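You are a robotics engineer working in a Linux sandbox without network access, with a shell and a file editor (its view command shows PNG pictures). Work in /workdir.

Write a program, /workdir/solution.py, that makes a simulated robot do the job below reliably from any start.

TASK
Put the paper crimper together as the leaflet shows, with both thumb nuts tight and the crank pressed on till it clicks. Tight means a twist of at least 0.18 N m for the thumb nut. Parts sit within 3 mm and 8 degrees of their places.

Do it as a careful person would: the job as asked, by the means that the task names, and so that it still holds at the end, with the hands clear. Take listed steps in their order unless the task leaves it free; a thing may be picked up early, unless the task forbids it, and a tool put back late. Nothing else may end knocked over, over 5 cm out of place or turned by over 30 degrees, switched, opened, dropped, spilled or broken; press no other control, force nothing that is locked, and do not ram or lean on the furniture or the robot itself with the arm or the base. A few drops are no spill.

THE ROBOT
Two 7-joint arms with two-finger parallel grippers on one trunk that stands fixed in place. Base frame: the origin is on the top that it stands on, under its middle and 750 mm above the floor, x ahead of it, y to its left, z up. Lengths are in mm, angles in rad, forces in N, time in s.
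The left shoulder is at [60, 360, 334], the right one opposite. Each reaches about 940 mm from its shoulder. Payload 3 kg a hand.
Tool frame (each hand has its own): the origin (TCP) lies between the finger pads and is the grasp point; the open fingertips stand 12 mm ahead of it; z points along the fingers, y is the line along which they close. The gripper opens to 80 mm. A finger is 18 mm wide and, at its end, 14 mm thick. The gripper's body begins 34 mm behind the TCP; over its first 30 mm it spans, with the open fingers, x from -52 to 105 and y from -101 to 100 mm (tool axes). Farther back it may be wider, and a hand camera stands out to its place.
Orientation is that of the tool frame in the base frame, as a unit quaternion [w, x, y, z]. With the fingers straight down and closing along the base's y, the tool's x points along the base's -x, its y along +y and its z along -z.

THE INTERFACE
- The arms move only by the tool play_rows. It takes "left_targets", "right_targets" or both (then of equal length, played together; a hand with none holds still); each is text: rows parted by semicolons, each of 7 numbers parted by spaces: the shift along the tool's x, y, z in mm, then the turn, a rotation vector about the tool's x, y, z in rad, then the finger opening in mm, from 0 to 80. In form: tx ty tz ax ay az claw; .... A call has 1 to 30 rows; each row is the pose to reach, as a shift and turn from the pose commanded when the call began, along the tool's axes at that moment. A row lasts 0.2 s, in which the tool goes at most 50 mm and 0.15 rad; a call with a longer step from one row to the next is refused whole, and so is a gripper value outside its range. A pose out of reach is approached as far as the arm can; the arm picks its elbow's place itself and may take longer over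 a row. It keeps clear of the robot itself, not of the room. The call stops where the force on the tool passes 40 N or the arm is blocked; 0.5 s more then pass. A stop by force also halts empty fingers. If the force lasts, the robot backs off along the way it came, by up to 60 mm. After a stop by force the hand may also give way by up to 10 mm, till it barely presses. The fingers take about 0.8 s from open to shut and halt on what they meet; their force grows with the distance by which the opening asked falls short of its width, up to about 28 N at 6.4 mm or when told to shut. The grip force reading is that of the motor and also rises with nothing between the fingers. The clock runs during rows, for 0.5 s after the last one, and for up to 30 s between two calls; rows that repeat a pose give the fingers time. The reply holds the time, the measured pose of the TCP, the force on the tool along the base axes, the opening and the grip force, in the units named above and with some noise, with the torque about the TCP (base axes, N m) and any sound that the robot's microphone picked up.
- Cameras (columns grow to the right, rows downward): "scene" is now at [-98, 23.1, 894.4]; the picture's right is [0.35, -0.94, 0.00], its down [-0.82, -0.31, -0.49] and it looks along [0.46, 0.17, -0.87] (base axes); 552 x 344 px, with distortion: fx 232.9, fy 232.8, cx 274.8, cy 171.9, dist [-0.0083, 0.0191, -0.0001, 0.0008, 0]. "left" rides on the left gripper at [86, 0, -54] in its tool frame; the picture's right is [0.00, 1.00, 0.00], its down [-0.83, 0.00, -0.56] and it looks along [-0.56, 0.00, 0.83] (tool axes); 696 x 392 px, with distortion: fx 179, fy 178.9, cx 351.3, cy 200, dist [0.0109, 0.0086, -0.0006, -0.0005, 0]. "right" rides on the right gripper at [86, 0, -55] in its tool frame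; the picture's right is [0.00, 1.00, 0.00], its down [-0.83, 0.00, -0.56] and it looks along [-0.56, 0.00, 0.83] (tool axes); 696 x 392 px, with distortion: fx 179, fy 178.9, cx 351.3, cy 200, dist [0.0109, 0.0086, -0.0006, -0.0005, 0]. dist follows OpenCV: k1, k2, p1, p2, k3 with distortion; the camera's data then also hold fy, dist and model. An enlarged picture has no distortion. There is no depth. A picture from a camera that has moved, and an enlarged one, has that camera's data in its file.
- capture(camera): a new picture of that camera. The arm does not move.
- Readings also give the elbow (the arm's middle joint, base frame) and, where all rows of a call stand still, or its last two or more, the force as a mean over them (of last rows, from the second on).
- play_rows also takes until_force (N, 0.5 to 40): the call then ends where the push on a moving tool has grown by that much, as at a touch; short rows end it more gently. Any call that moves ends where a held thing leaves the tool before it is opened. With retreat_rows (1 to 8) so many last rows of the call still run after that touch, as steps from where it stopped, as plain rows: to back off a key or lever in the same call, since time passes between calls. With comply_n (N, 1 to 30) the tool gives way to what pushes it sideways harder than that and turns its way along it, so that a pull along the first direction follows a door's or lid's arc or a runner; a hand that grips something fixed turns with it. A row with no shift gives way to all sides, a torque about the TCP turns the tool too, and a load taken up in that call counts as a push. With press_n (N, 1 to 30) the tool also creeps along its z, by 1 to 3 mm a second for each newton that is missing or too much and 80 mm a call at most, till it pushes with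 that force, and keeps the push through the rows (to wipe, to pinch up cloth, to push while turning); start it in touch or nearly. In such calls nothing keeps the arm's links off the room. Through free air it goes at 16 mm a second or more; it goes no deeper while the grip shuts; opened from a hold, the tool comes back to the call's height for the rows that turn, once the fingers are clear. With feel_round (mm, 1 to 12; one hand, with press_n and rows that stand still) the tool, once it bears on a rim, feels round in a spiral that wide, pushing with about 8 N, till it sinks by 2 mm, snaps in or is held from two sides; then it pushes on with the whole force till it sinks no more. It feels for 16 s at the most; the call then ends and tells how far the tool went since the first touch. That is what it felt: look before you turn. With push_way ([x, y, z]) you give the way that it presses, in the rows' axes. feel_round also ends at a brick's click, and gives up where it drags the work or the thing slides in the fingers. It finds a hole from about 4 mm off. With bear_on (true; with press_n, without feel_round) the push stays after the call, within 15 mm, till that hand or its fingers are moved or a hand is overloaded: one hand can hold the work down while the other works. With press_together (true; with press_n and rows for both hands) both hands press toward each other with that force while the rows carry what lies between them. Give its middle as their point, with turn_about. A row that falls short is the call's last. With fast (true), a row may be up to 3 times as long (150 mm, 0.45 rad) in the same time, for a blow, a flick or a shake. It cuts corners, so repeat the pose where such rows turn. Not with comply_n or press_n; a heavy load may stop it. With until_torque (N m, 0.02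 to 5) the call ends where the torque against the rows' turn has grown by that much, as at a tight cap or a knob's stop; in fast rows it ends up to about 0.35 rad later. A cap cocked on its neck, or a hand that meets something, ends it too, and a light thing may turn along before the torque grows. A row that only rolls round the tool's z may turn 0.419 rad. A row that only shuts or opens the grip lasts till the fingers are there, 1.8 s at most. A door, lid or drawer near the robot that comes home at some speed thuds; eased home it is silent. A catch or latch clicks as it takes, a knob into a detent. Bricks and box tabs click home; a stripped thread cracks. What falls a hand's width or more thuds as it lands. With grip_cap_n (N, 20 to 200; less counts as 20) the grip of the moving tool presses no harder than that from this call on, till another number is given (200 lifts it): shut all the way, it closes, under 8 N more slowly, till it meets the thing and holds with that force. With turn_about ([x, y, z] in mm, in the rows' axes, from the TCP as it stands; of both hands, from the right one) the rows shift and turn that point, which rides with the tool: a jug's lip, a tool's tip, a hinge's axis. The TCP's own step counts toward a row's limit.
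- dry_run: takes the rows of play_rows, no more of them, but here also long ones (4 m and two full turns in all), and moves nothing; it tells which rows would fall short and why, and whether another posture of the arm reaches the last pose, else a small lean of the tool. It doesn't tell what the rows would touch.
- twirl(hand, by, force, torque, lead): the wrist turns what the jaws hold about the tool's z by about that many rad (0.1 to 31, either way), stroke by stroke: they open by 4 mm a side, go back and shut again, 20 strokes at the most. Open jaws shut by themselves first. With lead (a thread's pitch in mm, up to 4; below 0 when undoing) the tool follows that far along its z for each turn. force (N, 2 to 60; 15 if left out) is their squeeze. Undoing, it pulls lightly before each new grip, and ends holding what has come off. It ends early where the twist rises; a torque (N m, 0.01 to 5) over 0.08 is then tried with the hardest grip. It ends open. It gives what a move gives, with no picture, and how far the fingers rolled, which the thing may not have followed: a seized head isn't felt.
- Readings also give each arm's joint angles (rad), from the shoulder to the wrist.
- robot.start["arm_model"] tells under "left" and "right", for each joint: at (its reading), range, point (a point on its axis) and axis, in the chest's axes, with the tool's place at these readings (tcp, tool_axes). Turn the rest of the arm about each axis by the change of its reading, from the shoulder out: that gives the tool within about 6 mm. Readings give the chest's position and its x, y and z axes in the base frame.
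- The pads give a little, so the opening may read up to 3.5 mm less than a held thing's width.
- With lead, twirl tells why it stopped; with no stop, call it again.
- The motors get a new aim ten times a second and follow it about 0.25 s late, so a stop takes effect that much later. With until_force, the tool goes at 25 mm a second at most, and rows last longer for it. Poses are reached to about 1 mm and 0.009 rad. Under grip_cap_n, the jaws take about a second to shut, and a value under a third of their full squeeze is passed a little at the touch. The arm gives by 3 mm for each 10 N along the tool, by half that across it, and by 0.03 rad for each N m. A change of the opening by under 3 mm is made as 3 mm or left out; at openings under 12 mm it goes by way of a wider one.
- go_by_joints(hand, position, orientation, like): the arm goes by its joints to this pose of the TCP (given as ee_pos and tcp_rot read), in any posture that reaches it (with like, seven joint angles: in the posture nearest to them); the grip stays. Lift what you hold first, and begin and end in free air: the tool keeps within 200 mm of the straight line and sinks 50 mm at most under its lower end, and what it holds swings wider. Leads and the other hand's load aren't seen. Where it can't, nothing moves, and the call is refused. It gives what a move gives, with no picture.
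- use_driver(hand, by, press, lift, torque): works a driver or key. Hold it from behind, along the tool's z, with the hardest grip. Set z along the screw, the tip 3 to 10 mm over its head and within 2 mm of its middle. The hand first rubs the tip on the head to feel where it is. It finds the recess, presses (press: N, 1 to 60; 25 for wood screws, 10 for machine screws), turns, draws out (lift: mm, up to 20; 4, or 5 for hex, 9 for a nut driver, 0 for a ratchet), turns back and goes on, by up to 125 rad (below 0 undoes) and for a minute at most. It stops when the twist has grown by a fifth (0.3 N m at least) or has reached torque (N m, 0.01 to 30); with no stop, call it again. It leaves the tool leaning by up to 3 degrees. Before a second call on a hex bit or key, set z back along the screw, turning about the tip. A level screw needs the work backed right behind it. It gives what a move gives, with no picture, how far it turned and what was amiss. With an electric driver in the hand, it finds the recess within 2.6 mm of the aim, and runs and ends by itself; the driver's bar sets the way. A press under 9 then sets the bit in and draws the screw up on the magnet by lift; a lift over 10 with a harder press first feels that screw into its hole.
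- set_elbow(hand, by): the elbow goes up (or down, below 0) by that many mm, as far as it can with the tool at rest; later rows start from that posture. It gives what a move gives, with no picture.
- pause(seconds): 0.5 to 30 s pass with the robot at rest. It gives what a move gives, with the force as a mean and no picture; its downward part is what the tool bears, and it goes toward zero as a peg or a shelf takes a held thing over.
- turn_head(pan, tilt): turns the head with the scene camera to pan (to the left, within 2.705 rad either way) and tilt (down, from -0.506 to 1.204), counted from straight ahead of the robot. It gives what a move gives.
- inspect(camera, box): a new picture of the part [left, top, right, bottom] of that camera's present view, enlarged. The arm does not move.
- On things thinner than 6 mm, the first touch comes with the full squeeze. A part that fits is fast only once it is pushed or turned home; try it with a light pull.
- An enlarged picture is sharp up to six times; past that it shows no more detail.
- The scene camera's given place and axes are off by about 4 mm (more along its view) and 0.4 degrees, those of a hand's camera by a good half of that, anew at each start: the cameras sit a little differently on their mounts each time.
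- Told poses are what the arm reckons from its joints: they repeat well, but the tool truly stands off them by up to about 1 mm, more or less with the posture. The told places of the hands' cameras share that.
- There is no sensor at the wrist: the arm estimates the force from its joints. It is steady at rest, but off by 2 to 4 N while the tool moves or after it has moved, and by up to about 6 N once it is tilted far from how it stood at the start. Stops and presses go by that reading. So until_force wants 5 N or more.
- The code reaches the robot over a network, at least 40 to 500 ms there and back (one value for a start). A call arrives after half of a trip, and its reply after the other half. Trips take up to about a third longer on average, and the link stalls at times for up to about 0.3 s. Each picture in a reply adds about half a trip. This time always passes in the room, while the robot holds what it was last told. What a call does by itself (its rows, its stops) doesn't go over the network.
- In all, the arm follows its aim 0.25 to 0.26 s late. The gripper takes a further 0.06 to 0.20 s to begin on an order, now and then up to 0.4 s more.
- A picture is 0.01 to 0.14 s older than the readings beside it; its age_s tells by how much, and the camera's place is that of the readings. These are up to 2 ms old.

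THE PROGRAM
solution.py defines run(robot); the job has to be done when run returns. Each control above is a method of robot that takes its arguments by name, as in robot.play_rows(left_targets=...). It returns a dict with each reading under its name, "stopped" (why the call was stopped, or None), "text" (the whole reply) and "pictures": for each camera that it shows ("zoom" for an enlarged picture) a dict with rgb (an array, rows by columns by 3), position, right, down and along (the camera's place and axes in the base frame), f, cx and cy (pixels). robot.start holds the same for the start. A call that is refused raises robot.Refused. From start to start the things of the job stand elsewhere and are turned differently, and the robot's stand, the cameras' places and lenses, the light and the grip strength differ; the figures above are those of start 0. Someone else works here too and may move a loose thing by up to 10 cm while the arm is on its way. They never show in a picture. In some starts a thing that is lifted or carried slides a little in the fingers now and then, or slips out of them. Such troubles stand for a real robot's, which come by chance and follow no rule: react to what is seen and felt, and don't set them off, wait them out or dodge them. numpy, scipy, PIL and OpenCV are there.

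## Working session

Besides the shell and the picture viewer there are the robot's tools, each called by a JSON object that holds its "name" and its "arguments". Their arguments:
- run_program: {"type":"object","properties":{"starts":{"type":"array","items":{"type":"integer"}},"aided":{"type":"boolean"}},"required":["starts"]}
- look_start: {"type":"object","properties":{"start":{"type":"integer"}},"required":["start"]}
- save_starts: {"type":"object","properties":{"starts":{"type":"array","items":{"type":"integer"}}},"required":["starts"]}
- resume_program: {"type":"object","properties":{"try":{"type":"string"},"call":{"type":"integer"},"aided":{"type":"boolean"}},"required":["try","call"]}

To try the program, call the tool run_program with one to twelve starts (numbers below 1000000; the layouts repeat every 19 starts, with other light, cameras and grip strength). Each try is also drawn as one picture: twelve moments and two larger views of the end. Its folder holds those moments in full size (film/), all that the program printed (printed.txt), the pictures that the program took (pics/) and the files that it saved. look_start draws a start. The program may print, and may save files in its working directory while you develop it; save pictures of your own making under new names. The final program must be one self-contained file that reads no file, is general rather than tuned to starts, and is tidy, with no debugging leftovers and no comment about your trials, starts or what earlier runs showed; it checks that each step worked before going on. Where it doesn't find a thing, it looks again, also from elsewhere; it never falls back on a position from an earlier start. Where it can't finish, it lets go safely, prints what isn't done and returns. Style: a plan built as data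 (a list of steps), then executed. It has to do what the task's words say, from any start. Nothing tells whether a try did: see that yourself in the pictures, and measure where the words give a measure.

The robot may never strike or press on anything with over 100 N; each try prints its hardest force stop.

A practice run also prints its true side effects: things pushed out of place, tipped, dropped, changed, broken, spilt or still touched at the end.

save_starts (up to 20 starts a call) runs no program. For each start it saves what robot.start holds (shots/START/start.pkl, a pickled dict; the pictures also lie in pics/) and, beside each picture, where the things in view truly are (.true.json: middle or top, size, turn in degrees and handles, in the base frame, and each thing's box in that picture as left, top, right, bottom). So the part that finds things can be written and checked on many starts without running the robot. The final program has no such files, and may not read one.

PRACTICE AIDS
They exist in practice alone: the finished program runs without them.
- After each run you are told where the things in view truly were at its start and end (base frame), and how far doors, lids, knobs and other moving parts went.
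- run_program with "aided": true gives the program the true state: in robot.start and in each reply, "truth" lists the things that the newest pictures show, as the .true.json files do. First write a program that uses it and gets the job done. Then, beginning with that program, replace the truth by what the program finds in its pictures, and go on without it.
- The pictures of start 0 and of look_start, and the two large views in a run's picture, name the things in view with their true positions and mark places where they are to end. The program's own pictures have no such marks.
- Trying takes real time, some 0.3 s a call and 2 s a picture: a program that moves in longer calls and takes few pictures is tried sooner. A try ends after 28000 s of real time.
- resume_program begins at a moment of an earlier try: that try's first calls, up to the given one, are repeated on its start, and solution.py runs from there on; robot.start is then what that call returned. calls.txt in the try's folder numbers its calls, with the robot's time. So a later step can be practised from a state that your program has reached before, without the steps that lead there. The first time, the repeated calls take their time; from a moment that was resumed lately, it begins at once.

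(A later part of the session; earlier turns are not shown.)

View /workdir/runs/049_start144/film.png

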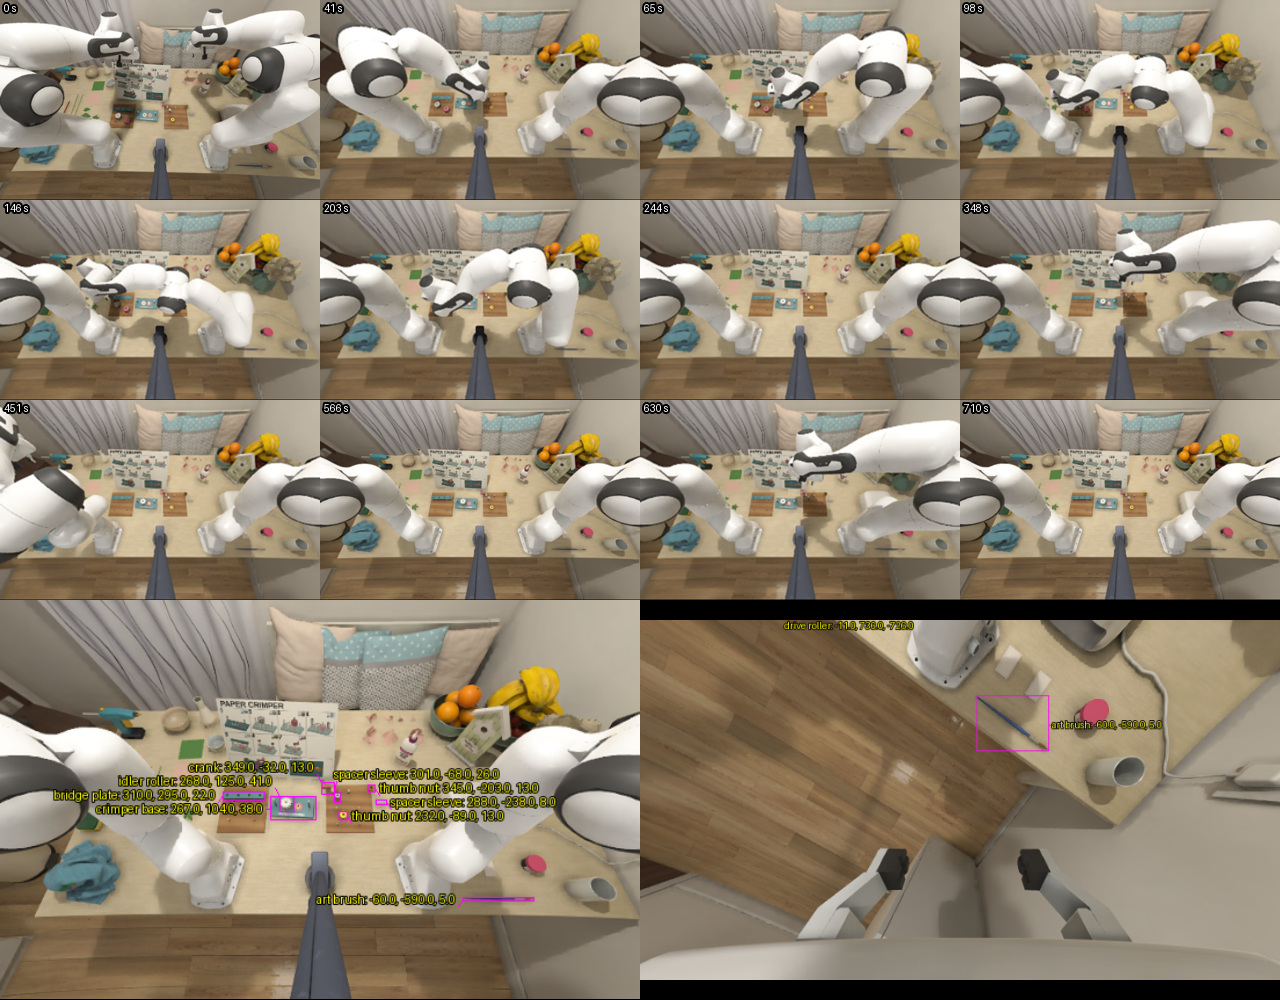

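View /tmp/m.png

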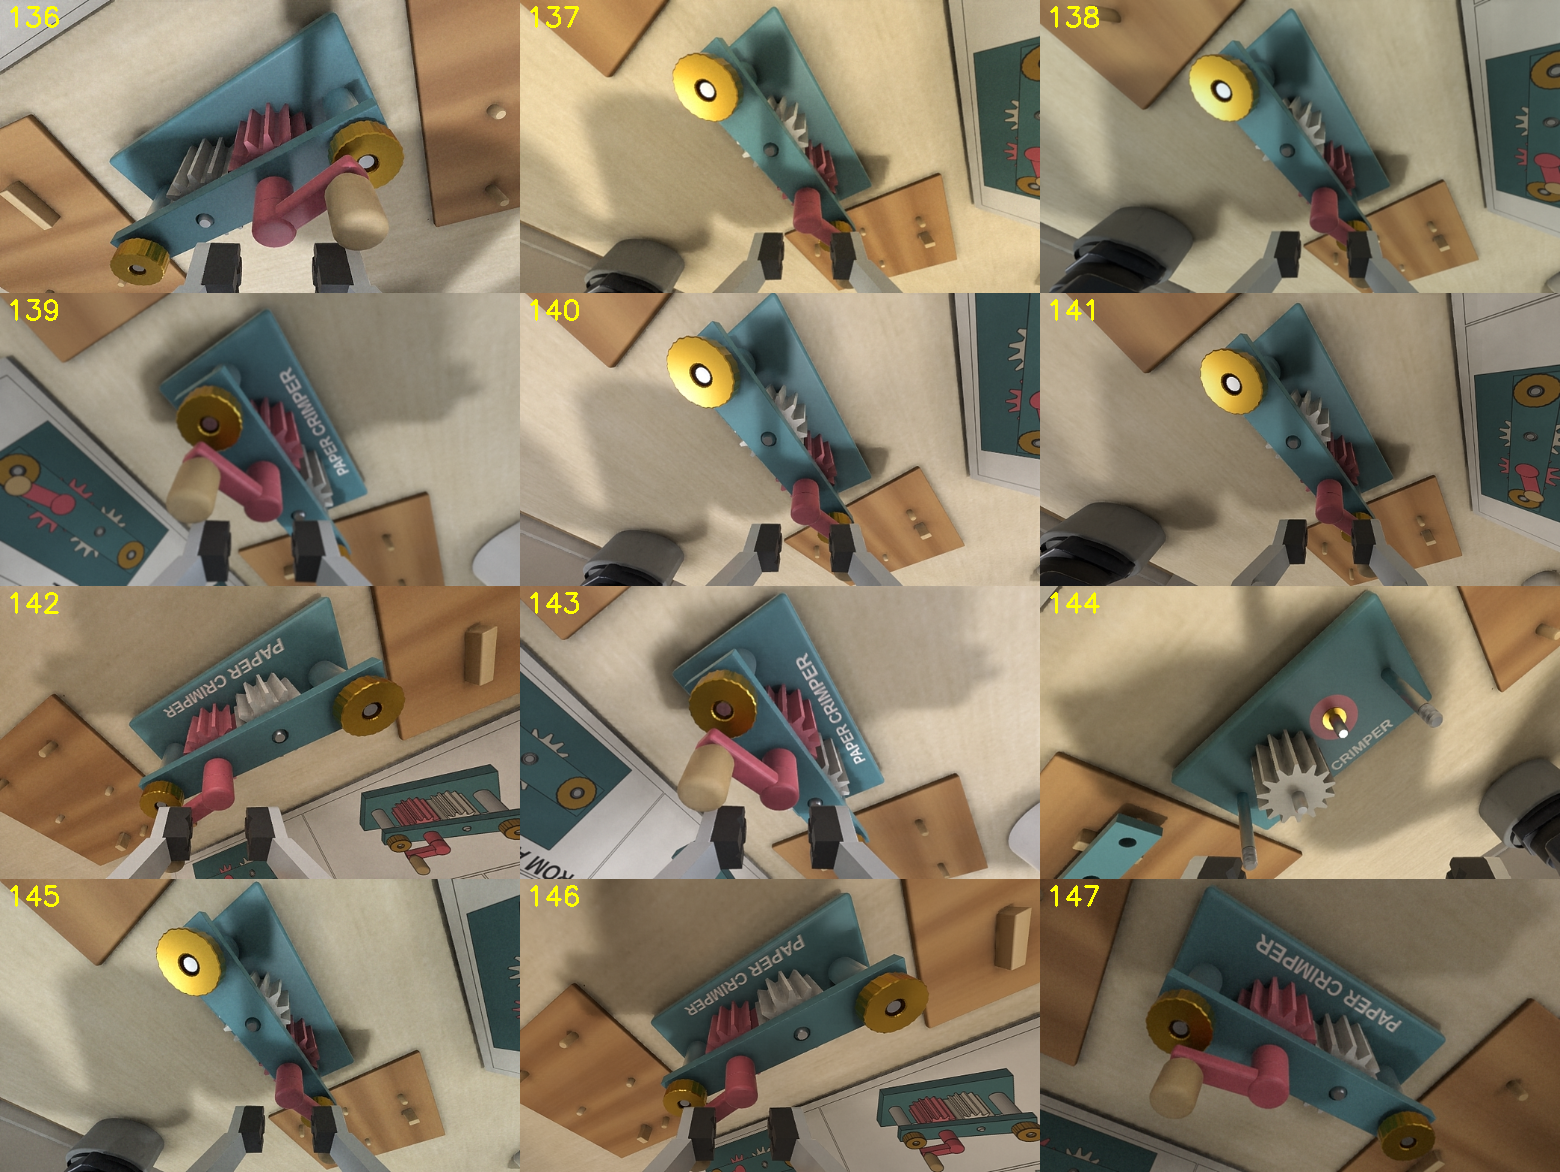

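```bash
cd /workdir && md5sum solution.py /tmp/solution_v2.py && python3 -m py_compile solution.py && echo compiles && wc -l solution.py && grep -nE "truth|open\(|pickle|np\.load|imread|imwrite|trace" solution.py; grep -n -A16 "^PLAN" solution.py
```

```text
e935ba8f9d8f18dfd175a123add48707  solution.py
e935ba8f9d8f18dfd175a123add48707  /tmp/solution_v2.py
compiles
2092 solution.py
2062:PLAN = [
2063-    ('find the parts', Job.survey),
2064-    ('calibrate the left camera', Job.calibrate, 'left'),
2065-    ('calibrate the right camera', Job.calibrate, 'right'),
2066-    ('idler roller on the white pin', Job.mount, 'idler roller', -PIN_X),
2067-    ('drive roller on the pink pin', Job.mount, 'drive roller', PIN_X),
2068-    ('first sleeve on its post', Job.mount, 'sleeve', -POST_X),
2069-    ('second sleeve on its post', Job.mount, 'sleeve', POST_X),
2070-    ('bridge over the posts and shafts', Job.mount, 'bridge', 0.0),
2071-    ('first thumb nut on its post', Job.mount, 'thumb nut', -POST_X),
2072-    ('first thumb nut tight', Job.tighten, -POST_X),
2073-    ('second thumb nut on its post', Job.mount, 'thumb nut', POST_X),
2074-    ('second thumb nut tight', Job.tighten, POST_X),
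2075-    ('crank on the drive shaft', Job.mount, 'crank', PIN_X),
2076-    ('crank pressed till it clicks', Job.press_crank),
2077-    ('crank turned as in the leaflet', Job.aim_crank),
2078-    ('hands clear', Job.clear_hands),
```

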